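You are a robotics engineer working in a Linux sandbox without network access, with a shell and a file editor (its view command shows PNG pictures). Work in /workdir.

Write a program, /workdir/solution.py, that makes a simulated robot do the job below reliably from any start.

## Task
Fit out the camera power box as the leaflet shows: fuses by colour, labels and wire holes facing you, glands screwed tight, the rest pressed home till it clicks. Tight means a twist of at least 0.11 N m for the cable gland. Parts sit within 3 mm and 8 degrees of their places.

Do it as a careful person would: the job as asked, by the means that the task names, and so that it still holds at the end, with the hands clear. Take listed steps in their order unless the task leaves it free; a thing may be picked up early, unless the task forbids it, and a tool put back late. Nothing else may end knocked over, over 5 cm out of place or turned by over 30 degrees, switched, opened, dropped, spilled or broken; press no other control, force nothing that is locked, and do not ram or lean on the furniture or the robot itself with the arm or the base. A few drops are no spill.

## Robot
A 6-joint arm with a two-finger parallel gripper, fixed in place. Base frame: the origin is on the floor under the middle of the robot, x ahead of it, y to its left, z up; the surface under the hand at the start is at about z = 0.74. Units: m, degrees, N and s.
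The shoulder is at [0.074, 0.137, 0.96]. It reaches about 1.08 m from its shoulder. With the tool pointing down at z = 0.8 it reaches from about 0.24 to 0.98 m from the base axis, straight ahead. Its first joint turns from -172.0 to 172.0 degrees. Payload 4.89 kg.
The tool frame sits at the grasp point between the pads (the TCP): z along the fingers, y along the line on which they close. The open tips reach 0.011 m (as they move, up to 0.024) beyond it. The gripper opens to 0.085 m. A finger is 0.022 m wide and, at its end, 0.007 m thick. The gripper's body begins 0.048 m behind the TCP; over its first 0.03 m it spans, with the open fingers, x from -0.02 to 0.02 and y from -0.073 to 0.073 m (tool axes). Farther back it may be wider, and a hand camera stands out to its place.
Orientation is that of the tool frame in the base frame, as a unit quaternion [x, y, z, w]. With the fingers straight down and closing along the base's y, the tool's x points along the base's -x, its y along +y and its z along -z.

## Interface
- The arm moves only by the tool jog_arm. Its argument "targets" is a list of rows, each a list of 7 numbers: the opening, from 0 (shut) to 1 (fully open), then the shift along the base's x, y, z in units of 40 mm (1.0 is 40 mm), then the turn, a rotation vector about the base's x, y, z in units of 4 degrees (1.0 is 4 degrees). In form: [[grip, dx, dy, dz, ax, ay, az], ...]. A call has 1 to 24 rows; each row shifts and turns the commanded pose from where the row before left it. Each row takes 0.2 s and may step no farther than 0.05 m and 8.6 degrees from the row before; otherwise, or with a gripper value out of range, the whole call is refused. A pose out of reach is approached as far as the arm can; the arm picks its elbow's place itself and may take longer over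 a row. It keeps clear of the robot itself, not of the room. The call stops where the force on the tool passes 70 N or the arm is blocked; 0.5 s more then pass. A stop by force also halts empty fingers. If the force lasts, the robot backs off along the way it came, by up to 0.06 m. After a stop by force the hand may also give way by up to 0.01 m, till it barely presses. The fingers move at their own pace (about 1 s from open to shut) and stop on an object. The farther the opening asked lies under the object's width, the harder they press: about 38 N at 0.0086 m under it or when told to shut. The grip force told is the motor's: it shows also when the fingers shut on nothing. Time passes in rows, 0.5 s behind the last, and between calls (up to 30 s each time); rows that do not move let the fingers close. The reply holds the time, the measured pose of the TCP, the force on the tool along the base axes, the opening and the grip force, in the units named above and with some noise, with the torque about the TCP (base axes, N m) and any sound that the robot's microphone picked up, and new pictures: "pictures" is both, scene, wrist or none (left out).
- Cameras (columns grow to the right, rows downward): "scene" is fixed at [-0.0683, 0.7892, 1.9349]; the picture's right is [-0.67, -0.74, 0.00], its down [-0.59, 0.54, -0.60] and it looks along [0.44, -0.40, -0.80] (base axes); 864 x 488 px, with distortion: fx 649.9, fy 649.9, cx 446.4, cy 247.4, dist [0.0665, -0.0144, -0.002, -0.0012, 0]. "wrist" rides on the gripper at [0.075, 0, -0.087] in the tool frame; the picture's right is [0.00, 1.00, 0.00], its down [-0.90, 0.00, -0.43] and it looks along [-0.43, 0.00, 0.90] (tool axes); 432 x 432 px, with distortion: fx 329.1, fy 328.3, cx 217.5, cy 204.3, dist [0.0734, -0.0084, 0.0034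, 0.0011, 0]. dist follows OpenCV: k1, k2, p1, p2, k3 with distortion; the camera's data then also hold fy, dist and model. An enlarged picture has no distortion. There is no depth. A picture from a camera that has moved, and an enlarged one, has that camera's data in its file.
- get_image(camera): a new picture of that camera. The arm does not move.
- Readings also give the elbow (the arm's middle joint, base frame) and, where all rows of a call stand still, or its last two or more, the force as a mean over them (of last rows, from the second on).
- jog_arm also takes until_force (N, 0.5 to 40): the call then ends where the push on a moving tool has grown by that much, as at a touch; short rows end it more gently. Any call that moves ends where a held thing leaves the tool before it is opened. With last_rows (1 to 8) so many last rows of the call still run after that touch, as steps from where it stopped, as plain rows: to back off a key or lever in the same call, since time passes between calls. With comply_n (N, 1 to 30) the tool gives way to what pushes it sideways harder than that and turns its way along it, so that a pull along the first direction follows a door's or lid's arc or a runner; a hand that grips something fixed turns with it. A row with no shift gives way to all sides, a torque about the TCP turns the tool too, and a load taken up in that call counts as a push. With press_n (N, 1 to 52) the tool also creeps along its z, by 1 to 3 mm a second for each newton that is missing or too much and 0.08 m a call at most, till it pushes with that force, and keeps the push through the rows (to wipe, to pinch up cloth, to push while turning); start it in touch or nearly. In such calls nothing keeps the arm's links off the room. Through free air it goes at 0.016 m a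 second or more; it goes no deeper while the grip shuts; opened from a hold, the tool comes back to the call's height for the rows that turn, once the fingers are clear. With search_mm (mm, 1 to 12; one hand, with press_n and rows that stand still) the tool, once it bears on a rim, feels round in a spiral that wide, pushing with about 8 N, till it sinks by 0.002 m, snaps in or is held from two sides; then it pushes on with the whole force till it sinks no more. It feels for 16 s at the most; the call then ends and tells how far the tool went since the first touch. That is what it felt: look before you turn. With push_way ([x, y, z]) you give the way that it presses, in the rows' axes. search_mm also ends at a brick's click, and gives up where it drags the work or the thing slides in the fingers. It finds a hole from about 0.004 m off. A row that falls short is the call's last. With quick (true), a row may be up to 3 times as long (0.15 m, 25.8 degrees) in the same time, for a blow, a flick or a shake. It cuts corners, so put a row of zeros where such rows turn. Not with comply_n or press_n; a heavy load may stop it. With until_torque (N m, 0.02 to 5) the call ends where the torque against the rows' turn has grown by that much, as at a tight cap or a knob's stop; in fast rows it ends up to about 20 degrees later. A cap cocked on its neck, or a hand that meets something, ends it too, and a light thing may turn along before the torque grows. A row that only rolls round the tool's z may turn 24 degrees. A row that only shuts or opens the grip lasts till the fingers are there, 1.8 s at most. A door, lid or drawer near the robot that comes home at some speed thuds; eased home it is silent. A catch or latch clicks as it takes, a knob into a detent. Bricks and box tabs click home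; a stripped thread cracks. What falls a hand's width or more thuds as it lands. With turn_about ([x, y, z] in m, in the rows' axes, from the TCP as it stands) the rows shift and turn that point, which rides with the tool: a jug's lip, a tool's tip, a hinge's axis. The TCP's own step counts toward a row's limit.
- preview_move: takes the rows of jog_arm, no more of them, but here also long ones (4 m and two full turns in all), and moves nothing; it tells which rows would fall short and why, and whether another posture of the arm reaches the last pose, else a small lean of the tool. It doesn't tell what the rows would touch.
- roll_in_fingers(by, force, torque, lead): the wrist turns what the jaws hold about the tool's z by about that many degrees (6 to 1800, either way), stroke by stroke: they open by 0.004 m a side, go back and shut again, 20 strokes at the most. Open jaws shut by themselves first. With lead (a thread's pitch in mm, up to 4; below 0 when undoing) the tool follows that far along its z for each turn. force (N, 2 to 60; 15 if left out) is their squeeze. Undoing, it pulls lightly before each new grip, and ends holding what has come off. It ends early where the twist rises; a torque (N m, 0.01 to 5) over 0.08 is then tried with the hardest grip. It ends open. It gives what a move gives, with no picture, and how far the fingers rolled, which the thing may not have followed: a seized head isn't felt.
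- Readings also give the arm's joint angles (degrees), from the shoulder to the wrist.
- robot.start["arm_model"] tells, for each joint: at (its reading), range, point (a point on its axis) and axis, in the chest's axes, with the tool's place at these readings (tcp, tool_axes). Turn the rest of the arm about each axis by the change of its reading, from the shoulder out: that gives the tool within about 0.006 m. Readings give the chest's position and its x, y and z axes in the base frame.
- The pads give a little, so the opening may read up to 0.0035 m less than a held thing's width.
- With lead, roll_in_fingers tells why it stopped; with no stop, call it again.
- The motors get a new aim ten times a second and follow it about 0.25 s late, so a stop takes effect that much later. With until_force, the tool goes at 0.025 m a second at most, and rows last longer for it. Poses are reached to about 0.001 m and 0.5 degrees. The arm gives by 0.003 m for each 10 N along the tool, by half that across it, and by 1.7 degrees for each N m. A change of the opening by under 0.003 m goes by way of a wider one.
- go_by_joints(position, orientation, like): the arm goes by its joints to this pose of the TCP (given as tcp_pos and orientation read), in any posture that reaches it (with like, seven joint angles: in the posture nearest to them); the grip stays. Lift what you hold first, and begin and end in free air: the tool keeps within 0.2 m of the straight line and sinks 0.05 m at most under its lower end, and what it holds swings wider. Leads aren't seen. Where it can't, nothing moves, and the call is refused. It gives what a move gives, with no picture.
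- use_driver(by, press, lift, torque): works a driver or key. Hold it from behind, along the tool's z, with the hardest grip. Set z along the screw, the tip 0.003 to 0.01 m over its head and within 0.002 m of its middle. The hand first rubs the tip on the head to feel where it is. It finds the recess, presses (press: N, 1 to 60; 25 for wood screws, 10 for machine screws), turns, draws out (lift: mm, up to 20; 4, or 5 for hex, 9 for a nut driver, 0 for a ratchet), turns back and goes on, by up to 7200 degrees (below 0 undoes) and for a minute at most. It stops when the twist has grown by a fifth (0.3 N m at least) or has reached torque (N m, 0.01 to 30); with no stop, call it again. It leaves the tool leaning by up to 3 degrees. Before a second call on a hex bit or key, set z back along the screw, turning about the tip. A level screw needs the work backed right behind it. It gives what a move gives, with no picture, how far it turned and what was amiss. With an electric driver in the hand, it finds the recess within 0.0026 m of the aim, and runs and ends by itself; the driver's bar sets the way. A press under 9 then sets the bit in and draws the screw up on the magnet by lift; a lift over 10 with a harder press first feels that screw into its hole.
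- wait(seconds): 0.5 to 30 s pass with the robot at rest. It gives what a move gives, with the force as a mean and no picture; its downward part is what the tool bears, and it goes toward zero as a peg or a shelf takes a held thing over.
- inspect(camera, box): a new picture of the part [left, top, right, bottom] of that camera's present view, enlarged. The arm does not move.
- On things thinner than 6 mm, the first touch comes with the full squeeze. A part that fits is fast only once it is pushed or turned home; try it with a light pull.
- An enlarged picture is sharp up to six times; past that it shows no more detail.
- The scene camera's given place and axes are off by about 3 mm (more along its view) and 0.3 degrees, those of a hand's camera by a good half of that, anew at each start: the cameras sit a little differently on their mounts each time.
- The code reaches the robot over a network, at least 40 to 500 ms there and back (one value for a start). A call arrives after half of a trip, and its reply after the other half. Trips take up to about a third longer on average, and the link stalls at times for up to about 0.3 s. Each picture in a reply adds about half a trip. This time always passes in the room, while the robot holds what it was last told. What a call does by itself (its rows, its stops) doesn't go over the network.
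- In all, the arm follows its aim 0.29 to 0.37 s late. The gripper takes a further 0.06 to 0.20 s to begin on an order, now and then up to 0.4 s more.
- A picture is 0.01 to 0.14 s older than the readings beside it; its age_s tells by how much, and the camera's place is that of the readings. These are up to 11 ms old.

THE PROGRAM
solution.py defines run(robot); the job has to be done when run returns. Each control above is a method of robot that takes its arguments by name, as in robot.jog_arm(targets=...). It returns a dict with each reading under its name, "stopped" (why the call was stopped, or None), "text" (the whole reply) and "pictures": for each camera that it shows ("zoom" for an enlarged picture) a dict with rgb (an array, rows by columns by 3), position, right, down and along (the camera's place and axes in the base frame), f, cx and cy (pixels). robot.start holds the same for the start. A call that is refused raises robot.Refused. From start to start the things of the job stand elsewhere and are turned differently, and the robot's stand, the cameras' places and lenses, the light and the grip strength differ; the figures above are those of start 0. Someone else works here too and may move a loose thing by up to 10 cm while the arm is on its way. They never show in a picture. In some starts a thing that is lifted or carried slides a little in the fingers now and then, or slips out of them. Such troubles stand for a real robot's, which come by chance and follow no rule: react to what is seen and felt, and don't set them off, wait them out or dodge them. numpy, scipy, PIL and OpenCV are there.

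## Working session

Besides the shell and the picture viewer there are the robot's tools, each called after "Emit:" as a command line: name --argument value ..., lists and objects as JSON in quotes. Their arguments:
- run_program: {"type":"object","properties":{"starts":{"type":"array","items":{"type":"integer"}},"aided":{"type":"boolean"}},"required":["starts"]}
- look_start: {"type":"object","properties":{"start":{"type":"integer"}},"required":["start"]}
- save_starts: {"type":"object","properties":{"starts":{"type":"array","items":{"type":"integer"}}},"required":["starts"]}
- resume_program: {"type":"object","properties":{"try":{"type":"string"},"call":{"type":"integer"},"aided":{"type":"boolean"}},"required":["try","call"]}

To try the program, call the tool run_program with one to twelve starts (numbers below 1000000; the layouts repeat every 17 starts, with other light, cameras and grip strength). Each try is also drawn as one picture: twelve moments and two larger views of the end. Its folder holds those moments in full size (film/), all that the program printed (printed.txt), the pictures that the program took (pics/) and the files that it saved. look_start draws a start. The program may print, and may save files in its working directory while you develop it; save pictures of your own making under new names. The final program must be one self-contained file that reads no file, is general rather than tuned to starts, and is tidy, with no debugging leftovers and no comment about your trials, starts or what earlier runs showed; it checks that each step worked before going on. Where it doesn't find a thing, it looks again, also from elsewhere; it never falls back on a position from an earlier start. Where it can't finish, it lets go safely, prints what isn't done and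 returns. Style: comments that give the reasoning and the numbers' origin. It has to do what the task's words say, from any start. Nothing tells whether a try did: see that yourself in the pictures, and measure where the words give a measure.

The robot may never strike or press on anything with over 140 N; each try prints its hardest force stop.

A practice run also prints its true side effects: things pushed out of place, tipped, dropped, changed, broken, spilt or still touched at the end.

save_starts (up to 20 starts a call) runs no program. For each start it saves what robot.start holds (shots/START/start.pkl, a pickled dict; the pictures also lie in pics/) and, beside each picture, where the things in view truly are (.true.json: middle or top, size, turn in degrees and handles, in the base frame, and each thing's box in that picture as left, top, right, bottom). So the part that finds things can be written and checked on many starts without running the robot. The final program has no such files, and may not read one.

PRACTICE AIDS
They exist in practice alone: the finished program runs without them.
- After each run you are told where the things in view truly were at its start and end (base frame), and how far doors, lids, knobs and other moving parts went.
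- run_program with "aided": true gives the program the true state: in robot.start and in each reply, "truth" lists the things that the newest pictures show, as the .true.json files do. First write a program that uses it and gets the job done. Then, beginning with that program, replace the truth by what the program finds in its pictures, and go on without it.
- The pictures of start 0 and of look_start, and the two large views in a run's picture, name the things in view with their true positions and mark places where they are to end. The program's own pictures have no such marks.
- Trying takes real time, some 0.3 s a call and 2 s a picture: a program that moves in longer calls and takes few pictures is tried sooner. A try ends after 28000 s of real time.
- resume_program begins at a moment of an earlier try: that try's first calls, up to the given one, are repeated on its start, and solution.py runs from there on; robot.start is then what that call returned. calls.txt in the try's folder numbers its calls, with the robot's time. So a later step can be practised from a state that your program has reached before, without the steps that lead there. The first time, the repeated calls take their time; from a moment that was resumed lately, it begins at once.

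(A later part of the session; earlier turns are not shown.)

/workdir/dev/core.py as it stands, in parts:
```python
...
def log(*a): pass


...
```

Emit:
run_program --starts '[4,5,6,7,8,9,10,11,12,13,14,15]'

```text
start 4: the program ran to its end; ended at 2125 s after 1345 calls; force stops 0; side effects: none; picture: runs/009_start4/film.png
truly, at the start (base frame, m): standby battery middle [0.621, -0.193, 0.774], turned 121.0 degrees; purple blade fuse middle [0.596, 0.483, 0.751], turned -71.0 degrees; green terminal block middle [0.505, 0.583, 0.759], turned -93.0 degrees; orange blade fuse middle [0.55, 0.679, 0.743], turned -46.0 degrees; green terminal block middle [0.462, 0.539, 0.751], turned -65.0 degrees; red blade fuse middle [0.521, 0.453, 0.751], turned -47.0 degrees; green terminal block middle [0.465, 0.174, 0.751], turned 71.0 degrees; purple blade fuse middle [0.46, 0.597, 0.743], turned -28.0 degrees; green terminal block middle [0.498, 0.666, 0.751], turned 123.0 degrees; pink blade fuse middle [0.513, 0.512, 0.751], turned 141.0 degrees; green terminal block middle [0.638, 0.518, 0.759], turned -73.0 degrees; plug-in relay middle [0.471, 0.4, 0.756], turned -69.0 degrees; plug-in relay middle [0.791, 0.277, 0.764], turned -91.0 degrees; surge guard middle [0.521, 0.395, 0.769], turned 147.0 degrees; fuse cover middle [0.682, 0.701, 0.754], turned 108.0 degrees; red terminal cap middle [0.561, -0.027, 0.755], turned 31.0 degrees
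truly, at the end (base frame, m): standby battery middle [0.684, 0.147, 0.784], turned -90.0 degrees; purple blade fuse middle [0.642, 0.256, 0.772], turned 90.0 degrees; green terminal block middle [0.596, 0.337, 0.77], turned -90.0 degrees; orange blade fuse middle [0.643, 0.31, 0.773], turned 90.0 degrees; green terminal block middle [0.596, 0.31, 0.77], turned -90.0 degrees; red blade fuse middle [0.643, 0.283, 0.773], turned 90.0 degrees; green terminal block middle [0.596, 0.256, 0.77], turned -90.0 degrees; purple blade fuse middle [0.643, 0.337, 0.772], turned 90.0 degrees; green terminal block middle [0.596, 0.229, 0.77], turned -91.0 degrees; pink blade fuse middle [0.643, 0.229, 0.772], turned 90.0 degrees; green terminal block middle [0.596, 0.283, 0.77], turned -90.0 degrees; plug-in relay middle [0.696, 0.287, 0.776], turned -90.0 degrees; plug-in relay middle [0.696, 0.334, 0.775], turned -90.0 degrees; surge guard middle [0.696, 0.236, 0.78], turned -90.0 degrees; fuse cover middle [0.642, 0.283, 0.771], turned 90.0 degrees; red terminal cap middle [0.561, -0.027, 0.755], turned 31.0 degrees
Not fitted: battery, red cap, grey cap

start 5: the program ran to its end; ended at 1555 s after 881 calls; force stops 0; side effects: none; picture: runs/009_start5/film.png
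truly, at the start (base frame, m): standby battery middle [0.551, -0.124, 0.778], turned 56.0 degrees; purple blade fuse middle [0.509, 0.349, 0.751], turned -71.0 degrees; green terminal block middle [0.589, 0.496, 0.759], turned -70.0 degrees; orange blade fuse middle [0.517, 0.427, 0.751], turned 158.0 degrees; green terminal block middle [0.475, 0.542, 0.751], turned 150.0 degrees; red blade fuse middle [0.577, 0.288, 0.751], turned 35.0 degrees; green terminal block middle [0.785, 0.12, 0.759], turned -124.0 degrees; purple blade fuse middle [0.472, 0.489, 0.743], turned 57.0 degrees; green terminal block middle [0.647, 0.302, 0.759], turned -88.0 degrees; pink blade fuse middle [0.547, 0.379, 0.751], turned -28.0 degrees; green terminal block middle [0.519, 0.087, 0.759], turned -135.0 degrees; plug-in relay middle [0.526, 0.499, 0.764], turned -129.0 degrees; plug-in relay middle [0.458, 0.242, 0.754], turned 180.0 degrees; surge guard middle [0.593, 0.368, 0.769], turned 12.0 degrees; fuse cover middle [0.75, 0.39, 0.762], turned -90.0 degrees; red terminal cap middle [0.468, 0.064, 0.747], turned -115.0 degrees
truly, at the end (base frame, m): standby battery middle [0.685, 0.048, 0.784], turned -90.0 degrees; purple blade fuse middle [0.643, 0.237, 0.772], turned 90.0 degrees; green terminal block middle [0.596, 0.183, 0.77], turned -90.0 degrees; orange blade fuse middle [0.643, 0.21, 0.773], turned 90.0 degrees; green terminal block middle [0.596, 0.21, 0.77], turned -90.0 degrees; red blade fuse middle [0.643, 0.183, 0.772], turned 90.0 degrees; green terminal block middle [0.596, 0.129, 0.77], turned -90.0 degrees; purple blade fuse middle [0.641, 0.156, 0.772], turned 90.0 degrees; green terminal block middle [0.596, 0.156, 0.77], turned -89.0 degrees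; pink blade fuse middle [0.643, 0.129, 0.773], turned 90.0 degrees; green terminal block middle [0.596, 0.237, 0.77], turned -90.0 degrees; plug-in relay middle [0.696, 0.234, 0.774], turned -90.0 degrees; plug-in relay middle [0.696, 0.188, 0.774], turned -90.0 degrees; surge guard middle [0.696, 0.136, 0.78], turned -90.0 degrees; fuse cover middle [0.642, 0.183, 0.771], turned -90.0 degrees; red terminal cap middle [0.718, 0.048, 0.814], turned -102.0 degrees
The box is fitted out.

start 6: the program ran to its end; ended at 1568 s after 890 calls; force stops 0; side effects: none; picture: runs/009_start6/film.png
truly, at the start (base frame, m): standby battery middle [0.845, -0.059, 0.777], turned 69.0 degrees; purple blade fuse middle [0.661, 0.544, 0.751], turned 117.0 degrees; green terminal block middle [0.56, 0.438, 0.751], turned 28.0 degrees; orange blade fuse middle [0.683, 0.672, 0.751], turned -99.0 degrees; green terminal block middle [0.557, 0.563, 0.751], turned 139.0 degrees; red blade fuse middle [0.603, 0.474, 0.751], turned 52.0 degrees; green terminal block middle [0.631, 0.382, 0.759], turned -116.0 degrees; purple blade fuse middle [0.627, 0.672, 0.751], turned -96.0 degrees; green terminal block middle [0.628, 0.509, 0.759], turned 165.0 degrees; pink blade fuse middle [0.581, 0.643, 0.743], turned 51.0 degrees; green terminal block middle [0.616, 0.645, 0.759], turned 83.0 degrees; plug-in relay middle [0.779, 0.784, 0.756], turned 3.0 degrees; plug-in relay middle [0.574, 0.748, 0.756], turned 90.0 degrees; surge guard middle [0.77, 0.571, 0.769], turned 17.0 degrees; fuse cover middle [0.85, 0.59, 0.762], turned -90.0 degrees; red terminal cap middle [0.571, 0.248, 0.747], turned 22.0 degrees
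truly, at the end (base frame, m): standby battery middle [0.784, 0.248, 0.784], turned -90.0 degrees; purple blade fuse middle [0.743, 0.356, 0.773], turned 90.0 degrees; green terminal block middle [0.697, 0.41, 0.77], turned -90.0 degrees; orange blade fuse middle [0.742, 0.41, 0.772], turned 90.0 degrees; green terminal block middle [0.697, 0.383, 0.77], turned -90.0 degrees; red blade fuse middle [0.743, 0.383, 0.773], turned 90.0 degrees; green terminal block middle [0.697, 0.329, 0.77], turned -90.0 degrees; purple blade fuse middle [0.743, 0.437, 0.773], turned 90.0 degrees; green terminal block middle [0.697, 0.437, 0.77], turned -90.0 degrees; pink blade fuse middle [0.743, 0.329, 0.773], turned 90.0 degrees; green terminal block middle [0.697, 0.356, 0.77], turned -91.0 degrees; plug-in relay middle [0.797, 0.388, 0.775], turned -90.0 degrees; plug-in relay middle [0.797, 0.434, 0.774], turned -90.0 degrees; surge guard middle [0.797, 0.336, 0.78], turned -89.0 degrees; fuse cover middle [0.743, 0.383, 0.771], turned -90.0 degrees; red terminal cap middle [0.817, 0.248, 0.814], turned 0.0 degrees
The box is fitted out.

start 7: the program ran to its end; ended at 2125 s after 1405 calls; force stops 0; side effects: none; picture: runs/009_start7/film.png
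truly, at the start (base frame, m): standby battery middle [0.507, -0.021, 0.778], turned -61.0 degrees; purple blade fuse middle [0.53, 0.456, 0.751], turned -55.0 degrees; green terminal block middle [0.583, 0.685, 0.751], turned 67.0 degrees; orange blade fuse middle [0.595, 0.621, 0.751], turned 41.0 degrees; green terminal block middle [0.522, 0.696, 0.751], turned 179.0 degrees; red blade fuse middle [0.609, 0.515, 0.755], turned -8.0 degrees; green terminal block middle [0.657, 0.631, 0.759], turned 3.0 degrees; purple blade fuse middle [0.56, 0.587, 0.759], turned -90.0 degrees; green terminal block middle [0.514, 0.426, 0.759], turned -107.0 degrees; pink blade fuse middle [0.461, 0.507, 0.743], turned 169.0 degrees; green terminal block middle [0.65, 0.467, 0.759], turned -63.0 degrees; plug-in relay middle [0.5, 0.643, 0.764], turned -62.0 degrees; plug-in relay middle [0.473, 0.42, 0.756], turned -174.0 degrees; surge guard middle [0.511, 0.557, 0.769], turned -62.0 degrees; fuse cover middle [0.771, 0.629, 0.762], turned 165.0 degrees; red terminal cap middle [0.555, 0.084, 0.755], turned -19.0 degrees
truly, at the end (base frame, m): standby battery middle [0.683, 0.197, 0.784], turned -90.0 degrees; purple blade fuse middle [0.642, 0.306, 0.772], turned 90.0 degrees; green terminal block middle [0.596, 0.387, 0.77], turned -90.0 degrees; orange blade fuse middle [0.643, 0.36, 0.773], turned 90.0 degrees; green terminal block middle [0.596, 0.333, 0.77], turned -90.0 degrees; red blade fuse middle [0.641, 0.333, 0.773], turned 90.0 degrees; green terminal block middle [0.596, 0.36, 0.77], turned -90.0 degrees; purple blade fuse middle [0.643, 0.387, 0.772], turned -90.0 degrees; green terminal block middle [0.596, 0.306, 0.77], turned -90.0 degrees; pink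 blade fuse middle [0.642, 0.279, 0.773], turned 90.0 degrees; green terminal block middle [0.596, 0.279, 0.77], turned -90.0 degrees; plug-in relay middle [0.696, 0.338, 0.774], turned -90.0 degrees; plug-in relay middle [0.696, 0.383, 0.775], turned -91.0 degrees; surge guard middle [0.696, 0.285, 0.78], turned -90.0 degrees; fuse cover middle [0.642, 0.333, 0.771], turned -90.0 degrees; red terminal cap middle [0.555, 0.084, 0.755], turned -19.0 degrees
Not fitted: battery, red cap, grey cap

start 8: the program ran to its end; ended at 863 s after 349 calls; force stops 0; side effects: none; picture: runs/009_start8/film.png
truly, at the start (base frame, m): standby battery middle [0.626, 0.011, 0.778], turned 121.0 degrees; purple blade fuse middle [0.619, 0.392, 0.751], turned -62.0 degrees; green terminal block middle [0.687, 0.44, 0.759], turned 51.0 degrees; orange blade fuse middle [0.678, 0.626, 0.743], turned -121.0 degrees; green terminal block middle [0.556, 0.49, 0.751], turned 138.0 degrees; red blade fuse middle [0.62, 0.468, 0.751], turned 117.0 degrees; green terminal block middle [0.565, 0.414, 0.751], turned 114.0 degrees; purple blade fuse middle [0.561, 0.544, 0.743], turned 148.0 degrees; green terminal block middle [0.63, 0.321, 0.759], turned 1.0 degrees; pink blade fuse middle [0.67, 0.511, 0.758], turned -179.0 degrees; green terminal block middle [0.611, 0.269, 0.759], turned 174.0 degrees; plug-in relay middle [0.74, 0.678, 0.756], turned -172.0 degrees; plug-in relay middle [0.85, 0.596, 0.764], turned 159.0 degrees; surge guard middle [0.678, 0.56, 0.769], turned -155.0 degrees; fuse cover middle [0.85, 0.49, 0.762], turned -90.0 degrees; red terminal cap middle [0.571, 0.171, 0.747], turned -72.0 degrees
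truly, at the end (base frame, m): orange blade fuse middle [0.665, 0.648, 0.743], turned 149.0 degrees; green terminal block middle [0.556, 0.49, 0.751], turned 138.0 degrees; green terminal block middle [0.565, 0.414, 0.751], turned 114.0 degrees; plug-in relay middle [0.74, 0.678, 0.756], turned -172.0 degrees; plug-in relay middle [0.85, 0.596, 0.764], turned 159.0 degrees; surge guard middle [0.678, 0.56, 0.769], turned -155.0 degrees; fuse cover middle [0.85, 0.49, 0.762], turned -90.0 degrees; yellow cloth middle [0.938, 0.697, 0.759], its own corners [[0.826, 0.712, 0.745], [0.867, 0.685, 0.741], [1.0, 0.638, 0.741], [0.993, 0.796, 0.742]], 23% lying open
Not fitted: orange fuse, red fuse, purple fuse, pink fuse, fuse cover, terminal block, terminal block, terminal block, terminal block, terminal block, relay, relay, surge guard, battery, red cap, grey cap

start 9: the program ran to its end; ended at 1633 s after 839 calls; force stops 0; side effects: none; picture: runs/009_start9/film.png
truly, at the start (base frame, m): standby battery middle [0.768, -0.284, 0.77], turned 162.0 degrees; purple blade fuse middle [0.622, 0.33, 0.751], turned 115.0 degrees; green terminal block middle [0.569, 0.443, 0.751], turned -53.0 degrees; orange blade fuse middle [0.563, 0.515, 0.743], turned -43.0 degrees; green terminal block middle [0.602, 0.553, 0.759], turned 47.0 degrees; red blade fuse middle [0.61, 0.428, 0.751], turned 8.0 degrees; green terminal block middle [0.565, 0.277, 0.751], turned 5.0 degrees; purple blade fuse middle [0.625, 0.465, 0.751], turned 45.0 degrees; green terminal block middle [0.698, 0.44, 0.759], turned -169.0 degrees; pink blade fuse middle [0.595, 0.481, 0.751], turned -51.0 degrees; green terminal block middle [0.689, 0.538, 0.759],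 turned 169.0 degrees; plug-in relay middle [0.756, 0.574, 0.756], turned 14.0 degrees; plug-in relay middle [0.633, 0.636, 0.756], turned 76.0 degrees; surge guard middle [0.608, 0.38, 0.769], turned 158.0 degrees; fuse cover middle [0.85, 0.44, 0.762], turned -90.0 degrees; red terminal cap middle [0.828, -0.257, 0.747], turned 75.0 degrees
truly, at the end (base frame, m): standby battery middle [0.785, 0.098, 0.784], turned -91.0 degrees; purple blade fuse middle [0.743, 0.287, 0.772], turned 90.0 degrees; green terminal block middle [0.697, 0.179, 0.77], turned -90.0 degrees; orange blade fuse middle [0.742, 0.26, 0.772], turned 90.0 degrees; green terminal block middle [0.697, 0.233, 0.77], turned -91.0 degrees; red blade fuse middle [0.743, 0.233, 0.772], turned 90.0 degrees; green terminal block middle [0.697, 0.26, 0.77], turned -89.0 degrees; purple blade fuse middle [0.743, 0.206, 0.773], turned 90.0 degrees; green terminal block middle [0.697, 0.287, 0.77], turned -90.0 degrees; pink blade fuse middle [0.743, 0.179, 0.772], turned 90.0 degrees; green terminal block middle [0.697, 0.206, 0.77], turned -90.0 degrees; plug-in relay middle [0.797, 0.284, 0.775], turned -90.0 degrees; plug-in relay middle [0.797, 0.238, 0.775], turned -90.0 degrees; surge guard middle [0.797, 0.186, 0.78], turned -90.0 degrees; fuse cover middle [0.743, 0.233, 0.771], turned -90.0 degrees; red terminal cap middle [0.818, 0.097, 0.814], turned 143.0 degrees
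The box is fitted out.

start 10: the program ran to its end; ended at 1022 s after 528 calls; force stops 0; side effects: none; picture: runs/009_start10/film.png
truly, at the start (base frame, m): standby battery middle [0.511, -0.01, 0.778], turned 82.0 degrees; purple blade fuse middle [0.383, 0.488, 0.743], turned 23.0 degrees; green terminal block middle [0.366, 0.393, 0.751], turned -93.0 degrees; orange blade fuse middle [0.391, 0.595, 0.743], turned 98.0 degrees; green terminal block middle [0.401, 0.464, 0.759], turned -148.0 degrees; red blade fuse middle [0.486, 0.451, 0.751], turned -27.0 degrees; green terminal block middle [0.439, 0.616, 0.751], turned -33.0 degrees; purple blade fuse middle [0.442, 0.56, 0.751], turned -86.0 degrees; green terminal block middle [0.357, 0.441, 0.751], turned 167.0 degrees; pink blade fuse middle [0.363, 0.479, 0.743], turned 82.0 degrees; green terminal block middle [0.643, 0.621, 0.751], turned -111.0 degrees; plug-in relay middle [0.483, 0.602, 0.756], turned -55.0 degrees; plug-in relay middle [0.354, 0.231, 0.754], turned -20.0 degrees; surge guard middle [0.489, 0.405, 0.769], turned 102.0 degrees; fuse cover middle [0.65, 0.44, 0.762], turned -90.0 degrees; red terminal cap middle [0.405, 0.015, 0.755], turned -145.0 degrees
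truly, at the end (base frame, m): purple blade fuse middle [0.425, 0.338, 0.751], turned 148.0 degrees; green terminal block middle [0.366, 0.393, 0.751], turned -93.0 degrees; green terminal block middle [0.401, 0.464, 0.759], turned -148.0 degrees; green terminal block middle [0.439, 0.616, 0.751], turned -33.0 degrees; green terminal block middle [0.357, 0.441, 0.751], turned 167.0 degrees; pink blade fuse middle [0.359, 0.479, 0.743], turned 89.0 degrees; green terminal block middle [0.643, 0.621, 0.751], turned -111.0 degrees; plug-in relay middle [0.483, 0.602, 0.756], turned -55.0 degrees; plug-in relay middle [0.354, 0.231, 0.754], turned -20.0 degrees; surge guard middle [0.489, 0.405, 0.769], turned 102.0 degrees; fuse cover middle [0.65, 0.44, 0.762], turned -90.0 degrees; grey terminal cap middle [0.43, 0.088, 0.755], turned 62.0 degrees; power box case middle [0.554, 0.179, 0.763], turned -90.0 degrees; power box kit board middle [0.545, 0.18, 0.748], turned -90.0 degrees; yellow cloth middle [0.737, 0.648, 0.759], its own corners [[0.626, 0.662, 0.745], [0.666, 0.635, 0.741], [0.8, 0.589, 0.741], [0.793, 0.746, 0.742]], 23% lying open
Not fitted: purple fuse, pink fuse, fuse cover, terminal block, terminal block, terminal block, terminal block, terminal block, relay, relay, surge guard, battery, red cap, grey cap

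start 11: the program ran to its end; ended at 1701 s after 878 calls; force stops 0; side effects: none; picture: runs/009_start11/film.png
truly, at the start (base frame, m): standby battery middle [0.869, -0.158, 0.775], turned 22.0 degrees; purple blade fuse middle [0.547, 0.493, 0.751], turned -57.0 degrees; green terminal block middle [0.652, 0.42, 0.759], turned 136.0 degrees; orange blade fuse middle [0.621, 0.555, 0.751], turned -102.0 degrees; green terminal block middle [0.711, 0.531, 0.755], turned 29.0 degrees; red blade fuse middle [0.556, 0.437, 0.751], turned 164.0 degrees; green terminal block middle [0.617, 0.605, 0.759], turned 53.0 degrees; purple blade fuse middle [0.556, 0.557, 0.751], turned -87.0 degrees; green terminal block middle [0.556, 0.33, 0.759], turned -124.0 degrees; pink blade fuse middle [0.51, 0.461, 0.743], turned 32.0 degrees; green terminal block middle [0.65, 0.505, 0.759], turned 99.0 degrees; plug-in relay middle [0.526, 0.423, 0.756], turned 95.0 degrees; plug-in relay middle [0.707, 0.425, 0.764], turned 154.0 degrees; surge guard middle [0.651, 0.664, 0.761], turned -119.0 degrees; fuse cover middle [0.8, 0.49, 0.762], turned -90.0 degrees; cable gland middle [0.675, -0.043, 0.763], turned 50.0 degrees
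truly, at the end (base frame, m): standby battery middle [0.734, 0.147, 0.784], turned -90.0 degrees; purple blade fuse middle [0.693, 0.255, 0.772], turned 90.0 degrees; green terminal block middle [0.646, 0.282, 0.77], turned -89.0 degrees; orange blade fuse middle [0.692, 0.309, 0.772], turned -90.0 degrees; green terminal block middle [0.646, 0.228, 0.77], turned -90.0 degrees; red blade fuse middle [0.692, 0.282, 0.772], turned 90.0 degrees; green terminal block middle [0.646, 0.309, 0.77], turned -90.0 degrees; purple blade fuse middle [0.691, 0.336, 0.773], turned 90.0 degrees; green terminal block middle [0.646, 0.336, 0.77], turned -89.0 degrees; pink blade fuse middle [0.693, 0.228, 0.772], turned 90.0 degrees; green terminal block middle [0.646, 0.255, 0.77], turned -90.0 degrees; plug-in relay middle [0.746, 0.287, 0.776], turned -91.0 degrees; plug-in relay middle [0.746, 0.333, 0.775], turned -90.0 degrees; surge guard middle [0.746, 0.235, 0.78], turned -90.0 degrees; fuse cover middle [0.692, 0.282, 0.771], turned -89.0 degrees; red terminal cap middle [0.767, 0.147, 0.814], turned 72.0 degrees
The box is fitted out.

start 12: the program ran to its end; ended at 1933 s after 1096 calls; force stops 0; side effects: none; picture: runs/009_start12/film.png
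truly, at the start (base frame, m): standby battery middle [0.501, 0.096, 0.778], turned 11.0 degrees; purple blade fuse middle [0.468, 0.439, 0.743], turned 176.0 degrees; green terminal block middle [0.509, 0.448, 0.759], turned 156.0 degrees; orange blade fuse middle [0.463, 0.635, 0.743], turned 138.0 degrees; green terminal block middle [0.47, 0.596, 0.751], turned -73.0 degrees; red blade fuse middle [0.572, 0.448, 0.751], turned -29.0 degrees; green terminal block middle [0.689, 0.682, 0.751], turned 115.0 degrees; purple blade fuse middle [0.54, 0.649, 0.751], turned 78.0 degrees; green terminal block middle [0.645, 0.63, 0.759], turned -17.0 degrees; pink blade fuse middle [0.51, 0.593, 0.751], turned -177.0 degrees; green terminal block middle [0.53, 0.337, 0.759], turned 176.0 degrees; plug-in relay middle [0.647, 0.559, 0.758], turned 96.0 degrees; plug-in relay middle [0.646, 0.481, 0.758], turned 108.0 degrees; surge guard middle [0.651, 0.746, 0.761], turned -12.0 degrees; fuse cover middle [0.764, 0.62, 0.762], turned -170.0 degrees; red terminal cap middle [0.618, 0.06, 0.755], turned -41.0 degrees
truly, at the end (base frame, m): standby battery middle [0.685, 0.199, 0.784], turned -90.0 degrees; purple blade fuse middle [0.643, 0.387, 0.773], turned 90.0 degrees; green terminal block middle [0.597, 0.36, 0.77], turned -90.0 degrees; orange blade fuse middle [0.643, 0.36, 0.773], turned 90.0 degrees; green terminal block middle [0.597, 0.333, 0.77], turned -90.0 degrees; red blade fuse middle [0.642, 0.333, 0.773], turned 90.0 degrees; green terminal block middle [0.597, 0.279, 0.77], turned -90.0 degrees; purple blade fuse middle [0.642, 0.306, 0.773], turned 90.0 degrees; green terminal block middle [0.597, 0.306, 0.77], turned -90.0 degrees; pink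 blade fuse middle [0.643, 0.279, 0.773], turned 90.0 degrees; green terminal block middle [0.597, 0.387, 0.77], turned -89.0 degrees; plug-in relay middle [0.697, 0.384, 0.775], turned -89.0 degrees; plug-in relay middle [0.697, 0.338, 0.775], turned -89.0 degrees; surge guard middle [0.697, 0.286, 0.78], turned -91.0 degrees; fuse cover middle [0.643, 0.333, 0.771], turned -90.0 degrees; red terminal cap middle [0.718, 0.199, 0.814], turned -2.0 degrees
The box is fitted out.

start 13: the program ran to its end; ended at 1365 s after 815 calls; force stops 0; side effects: none; picture: runs/009_start13/film.png
truly, at the start (base frame, m): standby battery middle [0.631, -0.115, 0.778], turned -7.0 degrees; purple blade fuse middle [0.566, 0.39, 0.743], turned -104.0 degrees; green terminal block middle [0.611, 0.601, 0.751], turned 70.0 degrees; orange blade fuse middle [0.659, 0.546, 0.751], turned 100.0 degrees; green terminal block middle [0.618, 0.529, 0.759], turned 121.0 degrees; red blade fuse middle [0.685, 0.385, 0.751], turned 110.0 degrees; green terminal block middle [0.625, 0.241, 0.759], turned -149.0 degrees; purple blade fuse middle [0.566, 0.473, 0.743], turned -162.0 degrees; green terminal block middle [0.886, 0.548, 0.759], turned 87.0 degrees; pink blade fuse middle [0.623, 0.466, 0.751], turned 12.0 degrees; green terminal block middle [0.753, 0.349, 0.759], turned 88.0 degrees; plug-in relay middle [0.778, 0.621, 0.756], turned -171.0 degrees; plug-in relay middle [0.941, 0.151, 0.756], turned -155.0 degrees; surge guard middle [0.694, 0.651, 0.761], turned -70.0 degrees; fuse cover middle [0.85, 0.44, 0.762], turned -90.0 degrees; red terminal cap middle [0.612, 0.11, 0.755], turned -60.0 degrees
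truly, at the end (base frame, m): standby battery middle [0.784, 0.097, 0.784], turned -90.0 degrees; purple blade fuse middle [0.742, 0.286, 0.772], turned 90.0 degrees; green terminal block middle [0.697, 0.259, 0.77], turned -89.0 degrees; orange blade fuse middle [0.743, 0.259, 0.772], turned 90.0 degrees; green terminal block middle [0.697, 0.205, 0.77], turned -90.0 degrees; red blade fuse middle [0.742, 0.232, 0.773], turned 90.0 degrees; green terminal block middle [0.697, 0.286, 0.77], turned -89.0 degrees; purple blade fuse middle [0.743, 0.205, 0.772], turned 90.0 degrees; green terminal block middle [0.697, 0.178, 0.77], turned -90.0 degrees; pink blade fuse middle [0.743, 0.178, 0.772], turned 90.0 degrees; green terminal block middle [0.697, 0.232, 0.77], turned -89.0 degrees; plug-in relay middle [0.797, 0.238, 0.775], turned -90.0 degrees; plug-in relay middle [0.797, 0.283, 0.775], turned -90.0 degrees; surge guard middle [0.797, 0.186, 0.78], turned -90.0 degrees; fuse cover middle [0.743, 0.232, 0.771], turned -90.0 degrees; red terminal cap middle [0.817, 0.097, 0.814], turned -99.0 degrees
The box is fitted out.

start 14: the program ran to its end; ended at 1697 s after 871 calls; force stops 0; side effects: none; picture: runs/009_start14/film.png
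truly, at the start (base frame, m): standby battery middle [0.409, 0.201, 0.77], turned -4.0 degrees; purple blade fuse middle [0.51, 0.511, 0.759], turned -90.0 degrees; green terminal block middle [0.503, 0.693, 0.751], turned -110.0 degrees; orange blade fuse middle [0.409, 0.683, 0.743], turned -178.0 degrees; green terminal block middle [0.598, 0.652, 0.759], turned 172.0 degrees; red blade fuse middle [0.477, 0.411, 0.751], turned -100.0 degrees; green terminal block middle [0.588, 0.745, 0.751], turned 44.0 degrees; purple blade fuse middle [0.482, 0.623, 0.751], turned -127.0 degrees; green terminal block middle [0.573, 0.693, 0.751], turned -36.0 degrees; pink blade fuse middle [0.54, 0.555, 0.751], turned 45.0 degrees; green terminal block middle [0.483, 0.359, 0.759], turned -159.0 degrees; plug-in relay middle [0.693, 0.618, 0.764], turned -127.0 degrees; plug-in relay middle [0.415, 0.296, 0.756], turned -68.0 degrees; surge guard middle [0.552, 0.478, 0.763], turned -63.0 degrees; fuse cover middle [0.451, 0.518, 0.762], turned 100.0 degrees; red terminal cap middle [0.556, 0.022, 0.755], turned 92.0 degrees
truly, at the end (base frame, m): standby battery middle [0.633, 0.196, 0.784], turned -90.0 degrees; purple blade fuse middle [0.592, 0.385, 0.772], turned -90.0 degrees; green terminal block middle [0.545, 0.385, 0.77], turned -90.0 degrees; orange blade fuse middle [0.591, 0.358, 0.772], turned 90.0 degrees; green terminal block middle [0.545, 0.358, 0.77], turned -90.0 degrees; red blade fuse middle [0.591, 0.331, 0.773], turned 90.0 degrees; green terminal block middle [0.545, 0.277, 0.77], turned -90.0 degrees; purple blade fuse middle [0.592, 0.304, 0.772], turned 90.0 degrees; green terminal block middle [0.545, 0.331, 0.77], turned -90.0 degrees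; pink blade fuse middle [0.592, 0.277, 0.772], turned 90.0 degrees; green terminal block middle [0.545, 0.304, 0.77], turned -90.0 degrees; plug-in relay middle [0.645, 0.336, 0.775], turned -90.0 degrees; plug-in relay middle [0.645, 0.382, 0.775], turned -90.0 degrees; surge guard middle [0.645, 0.284, 0.78], turned -90.0 degrees; fuse cover middle [0.591, 0.331, 0.771], turned 90.0 degrees; red terminal cap middle [0.666, 0.196, 0.814], turned 117.0 degrees
The box is fitted out.

start 15: the program ran to its end; ended at 1639 s after 906 calls; force stops 0; side effects: none; picture: runs/009_start15/film.png
truly, at the start (base frame, m): standby battery middle [0.512, -0.08, 0.774], turned -67.0 degrees; purple blade fuse middle [0.643, 0.638, 0.751], turned -166.0 degrees; green terminal block middle [0.596, 0.581, 0.759], turned -106.0 degrees; orange blade fuse middle [0.689, 0.7, 0.751], turned -42.0 degrees; green terminal block middle [0.804, 0.376, 0.751], turned 178.0 degrees; red blade fuse middle [0.635, 0.496, 0.751], turned -98.0 degrees; green terminal block middle [0.526, 0.62, 0.759], turned -157.0 degrees; purple blade fuse middle [0.663, 0.77, 0.743], turned -37.0 degrees; green terminal block middle [0.708, 0.79, 0.751], turned 168.0 degrees; pink blade fuse middle [0.59, 0.622, 0.751], turned 146.0 degrees; green terminal block middle [0.563, 0.494, 0.759], turned -89.0 degrees; plug-in relay middle [0.516, 0.759, 0.756], turned -34.0 degrees; plug-in relay middle [0.469, 0.739, 0.756], turned 110.0 degrees; surge guard middle [0.476, 0.638, 0.762], turned -33.0 degrees; fuse cover middle [0.79, 0.67, 0.762], turned 176.0 degrees; red terminal cap middle [0.618, -0.024, 0.755], turned 18.0 degrees
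truly, at the end (base frame, m): standby battery middle [0.683, 0.246, 0.784], turned -90.0 degrees; purple blade fuse middle [0.642, 0.436, 0.772], turned 90.0 degrees; green terminal block middle [0.595, 0.382, 0.77], turned -89.0 degrees; orange blade fuse middle [0.641, 0.409, 0.772], turned 90.0 degrees; green terminal block middle [0.595, 0.436, 0.77], turned -90.0 degrees; red blade fuse middle [0.642, 0.382, 0.773], turned 90.0 degrees; green terminal block middle [0.595, 0.409, 0.77], turned -90.0 degrees; purple blade fuse middle [0.641, 0.355, 0.772], turned 90.0 degrees; green terminal block middle [0.595, 0.328, 0.77], turned -90.0 degrees; pink blade fuse middle [0.642, 0.328, 0.772], turned 90.0 degrees; green terminal block middle [0.595, 0.355, 0.77], turned -89.0 degrees; plug-in relay middle [0.695, 0.433, 0.776], turned -89.0 degrees; plug-in relay middle [0.695, 0.386, 0.775], turned -89.0 degrees; surge guard middle [0.695, 0.335, 0.78], turned -90.0 degrees; fuse cover middle [0.641, 0.382, 0.771], turned -90.0 degrees; red terminal cap middle [0.716, 0.247, 0.814], turned 3.0 degrees
The box is fitted out.
```

```bash
cd /workdir; cat > dev/sb.py <<'E'
# setbacks of a run, short
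import sys,glob,re
for d in sorted(glob.glob(f'/workdir/runs/{sys.argv[1]}_start*'),key=lambda d:int(d.split('start')[1])):
    out=[]; last=''
    for l in open(d+'/log.txt'):
        l=l.strip()
        if l.startswith('SETBACK'): out.append(('SLIP ' + l.split()[-1]) if 'left the tool' in last else l[8:])
        elif re.match(r'MOVE .* False #',l): out.append('SHOVE'+l[4:].replace(' False',''))
        elif l.startswith(('Traceback','box lost','BATTEST','STOP')) or (l.startswith('SURVEY') and '{}' not in l): out.append(l)
        elif re.search(r'heard: [^\']*(pop|crack)',l): out.append(l.split()[0]+' '+re.search(r'heard: [^\']*',l)[0])
        if l.startswith('#'): last=l
    t='; '.join(out)
    for a,b in (('the ',''),('terminal block','TB'),('is not where it was','GONE'),('fingers did not close squarely on','UNSQ'),('has slid and needs a new grip','SLID'),('met something on its way down','MET'),('fingers met something on their way to','FMET'),('does not go into its place','NOGO'),(' fuse','')): t=t.replace(a,b)
    print(d.split('start')[1]+':',t)
E
python3 dev/sb.py 009; grep -B12 -A3 BATTEST runs/009_start4/log.txt | cut -c1-170 | grep -E "62|SEATED|PROUD|BATT"; grep -E "SEATED battery|PROUD battery" runs/009_start[47]/log.txt | cut -c1-170|head -8
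```

```text
4: red SLID #331; robot refused a move: 62 is not a number from 0.5 to 40 #776; robot refused a move: 62 is not a number from 0.5 to 40 #823; robot refused a move: 62 is not a number from 0.5 to 40 #862; robot refused a move: 62 is not a number from 0.5 to 40 #902; robot refused a move: 62 is not a number from 0.5 to 40 #939; robot refused a move: 62 is not a number from 0.5 to 40 #984; robot refused a move: 62 is not a number from 0.5 to 40 #1029; robot refused a move: 62 is not a number from 0.5 to 40 #1070; robot refused a move: 62 is not a number from 0.5 to 40 #1109; robot refused a move: 62 is not a number from 0.5 to 40 #1157; robot refused a move: 62 is not a number from 0.5 to 40 #1199; robot refused a move: 62 is not a number from 0.5 to 40 #1243; robot refused a move: 62 is not a number from 0.5 to 40 #1285; robot refused a move: 62 is not a number from 0.5 to 40 #1324
5: 
6: SURVEY done {'battery': 1}; SHOVE relay #651; SHOVE relay #667
7: UNSQ purple #380; UNSQ purple #404; TB SLID #612; SLIP #828; battery has shifted too far in fingers #864; robot refused a move: 62 is not a number from 0.5 to 40 #913; robot refused a move: 62 is not a number from 0.5 to 40 #961; robot refused a move: 62 is not a number from 0.5 to 40 #1001; robot refused a move: 62 is not a number from 0.5 to 40 #1043; robot refused a move: 62 is not a number from 0.5 to 40 #1084; robot refused a move: 62 is not a number from 0.5 to 40 #1126; robot refused a move: 62 is not a number from 0.5 to 40 #1169; robot refused a move: 62 is not a number from 0.5 to 40 #1208; robot refused a move: 62 is not a number from 0.5 to 40 #1249; robot refused a move: 62 is not a number from 0.5 to 40 #1299; robot refused a move: 62 is not a number from 0.5 to 40 #1343; robot refused a move: 62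 is not a number from 0.5 to 40 #1386
8: arm stopped on its way #181; arm stopped on its way #188; arm stopped on its way #195; arm stopped on its way #259; arm stopped on its way #266; arm stopped on its way #273; arm stopped on its way #280; arm stopped on its way #287; arm stopped on its way #294; arm stopped on its way #301; arm stopped on its way #308; arm stopped on its way #315; arm stopped on its way #322; arm stopped on its way #329; arm stopped on its way #336; arm stopped on its way #343
9: red SLID #338
10: SLIP #143; UNSQ gland #202; UNSQ gland #217; UNSQ purple #410; arm stopped on its way #445; arm stopped on its way #452; arm stopped on its way #459; arm stopped on its way #466; arm stopped on its way #473; arm stopped on its way #480; arm stopped on its way #487; arm stopped on its way #494; arm stopped on its way #501; arm stopped on its way #508; arm stopped on its way #515; arm stopped on its way #522
11: gland GONE #121
12: SURVEY done {'grey cap': 1}; grey cap GONE #924
13: 
14: UNSQ red #252; TB has slipped out of fingers #484; SLIP #557; SLIP #641; relay SLID #664
15: gland GONE #130; grey cap GONE #848; grey cap GONE #859; grey cap GONE #871
runs/009_start4/log.txt:SEATED battery -81.2 [-0.05 -0.71 -0.06] [-0.11 -0.04  0.04] 0.94 0.96 0.104
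runs/009_start4/log.txt:PROUD battery -0.1 False 
runs/009_start4/log.txt:SEATED battery -81.2 [ 1.1  -0.3  -0.15] [-0.05 -0.18 -0.02] 0.9 0.95 0.104
runs/009_start4/log.txt:PROUD battery -0.1 False 
runs/009_start4/log.txt:SEATED battery -81.2 [ 0.38 -0.65  0.08] [-0.02  0.01  0.04] 0.93 0.94 0.104
runs/009_start4/log.txt:PROUD battery 0.1 False 
runs/009_start4/log.txt:SEATED battery -81.2 [ 0.43 -0.91  0.36] [-0.26 -0.01  0.01] 0.91 0.95 0.104
runs/009_start4/log.txt:PROUD battery 0.4 False 
```

```bash
cd /workdir && ls && wc -l src/* && cat build.sh && python3 dev/sb.py 009
```

```text
__pycache__
build.sh
dev
mont.py
pics
runs
shots
solution.py
src
start0
v
  160 src/10_geometry.py
  210 src/20_shapes.py
   74 src/25_kinds.py
  219 src/30_view.py
   49 src/35_fit.py
  178 src/37_find.py
  190 src/40_arm.py
   65 src/45_bench.py
  103 src/50_pilot.py
  189 src/55_scout.py
  237 src/60_plan.py
  139 src/70_handle.py
  188 src/80_job.py
 2001 total
#!/bin/bash
# build.sh [dev tail]: core.py always holds the sources alone; solution.py gets the tail too
cd /workdir; cat src/*.py > dev/core.py; cat dev/core.py "$@" > solution.py; python3 -m py_compile solution.py
4: red SLID #331; robot refused a move: 62 is not a number from 0.5 to 40 #776; robot refused a move: 62 is not a number from 0.5 to 40 #823; robot refused a move: 62 is not a number from 0.5 to 40 #862; robot refused a move: 62 is not a number from 0.5 to 40 #902; robot refused a move: 62 is not a number from 0.5 to 40 #939; robot refused a move: 62 is not a number from 0.5 to 40 #984; robot refused a move: 62 is not a number from 0.5 to 40 #1029; robot refused a move: 62 is not a number from 0.5 to 40 #1070; robot refused a move: 62 is not a number from 0.5 to 40 #1109; robot refused a move: 62 is not a number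 from 0.5 to 40 #1157; robot refused a move: 62 is not a number from 0.5 to 40 #1199; robot refused a move: 62 is not a number from 0.5 to 40 #1243; robot refused a move: 62 is not a number from 0.5 to 40 #1285; robot refused a move: 62 is not a number from 0.5 to 40 #1324
5: 
6: SURVEY done {'battery': 1}; SHOVE relay #651; SHOVE relay #667
7: UNSQ purple #380; UNSQ purple #404; TB SLID #612; SLIP #828; battery has shifted too far in fingers #864; robot refused a move: 62 is not a number from 0.5 to 40 #913; robot refused a move: 62 is not a number from 0.5 to 40 #961; robot refused a move: 62 is not a number from 0.5 to 40 #1001; robot refused a move: 62 is not a number from 0.5 to 40 #1043; robot refused a move: 62 is not a number from 0.5 to 40 #1084; robot refused a move: 62 is not a number from 0.5 to 40 #1126; robot refused a move: 62 is not a number from 0.5 to 40 #1169; robot refused a move: 62 is not a number from 0.5 to 40 #1208; robot refused a move: 62 is not a number from 0.5 to 40 #1249; robot refused a move: 62 is not a number from 0.5 to 40 #1299; robot refused a move: 62 is not a number from 0.5 to 40 #1343; robot refused a move: 62 is not a number from 0.5 to 40 #1386
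8: arm stopped on its way #181; arm stopped on its way #188; arm stopped on its way #195; arm stopped on its way #259; arm stopped on its way #266; arm stopped on its way #273; arm stopped on its way #280; arm stopped on its way #287; arm stopped on its way #294; arm stopped on its way #301; arm stopped on its way #308; arm stopped on its way #315; arm stopped on its way #322; arm stopped on its way #329; arm stopped on its way #336; arm stopped on its way #343
9: red SLID #338
10: SLIP #143; UNSQ gland #202; UNSQ gland #217; UNSQ purple #410; arm stopped on its way #445; arm stopped on its way #452; arm stopped on its way #459; arm stopped on its way #466; arm stopped on its way #473; arm stopped on its way #480; arm stopped on its way #487; arm stopped on its way #494; arm stopped on its way #501; arm stopped on its way #508; arm stopped on its way #515; arm stopped on its way #522
11: gland GONE #121
12: SURVEY done {'grey cap': 1}; grey cap GONE #924
13: 
14: UNSQ red #252; TB has slipped out of fingers #484; SLIP #557; SLIP #641; relay SLID #664
15: gland GONE #130; grey cap GONE #848; grey cap GONE #859; grey cap GONE #871
```

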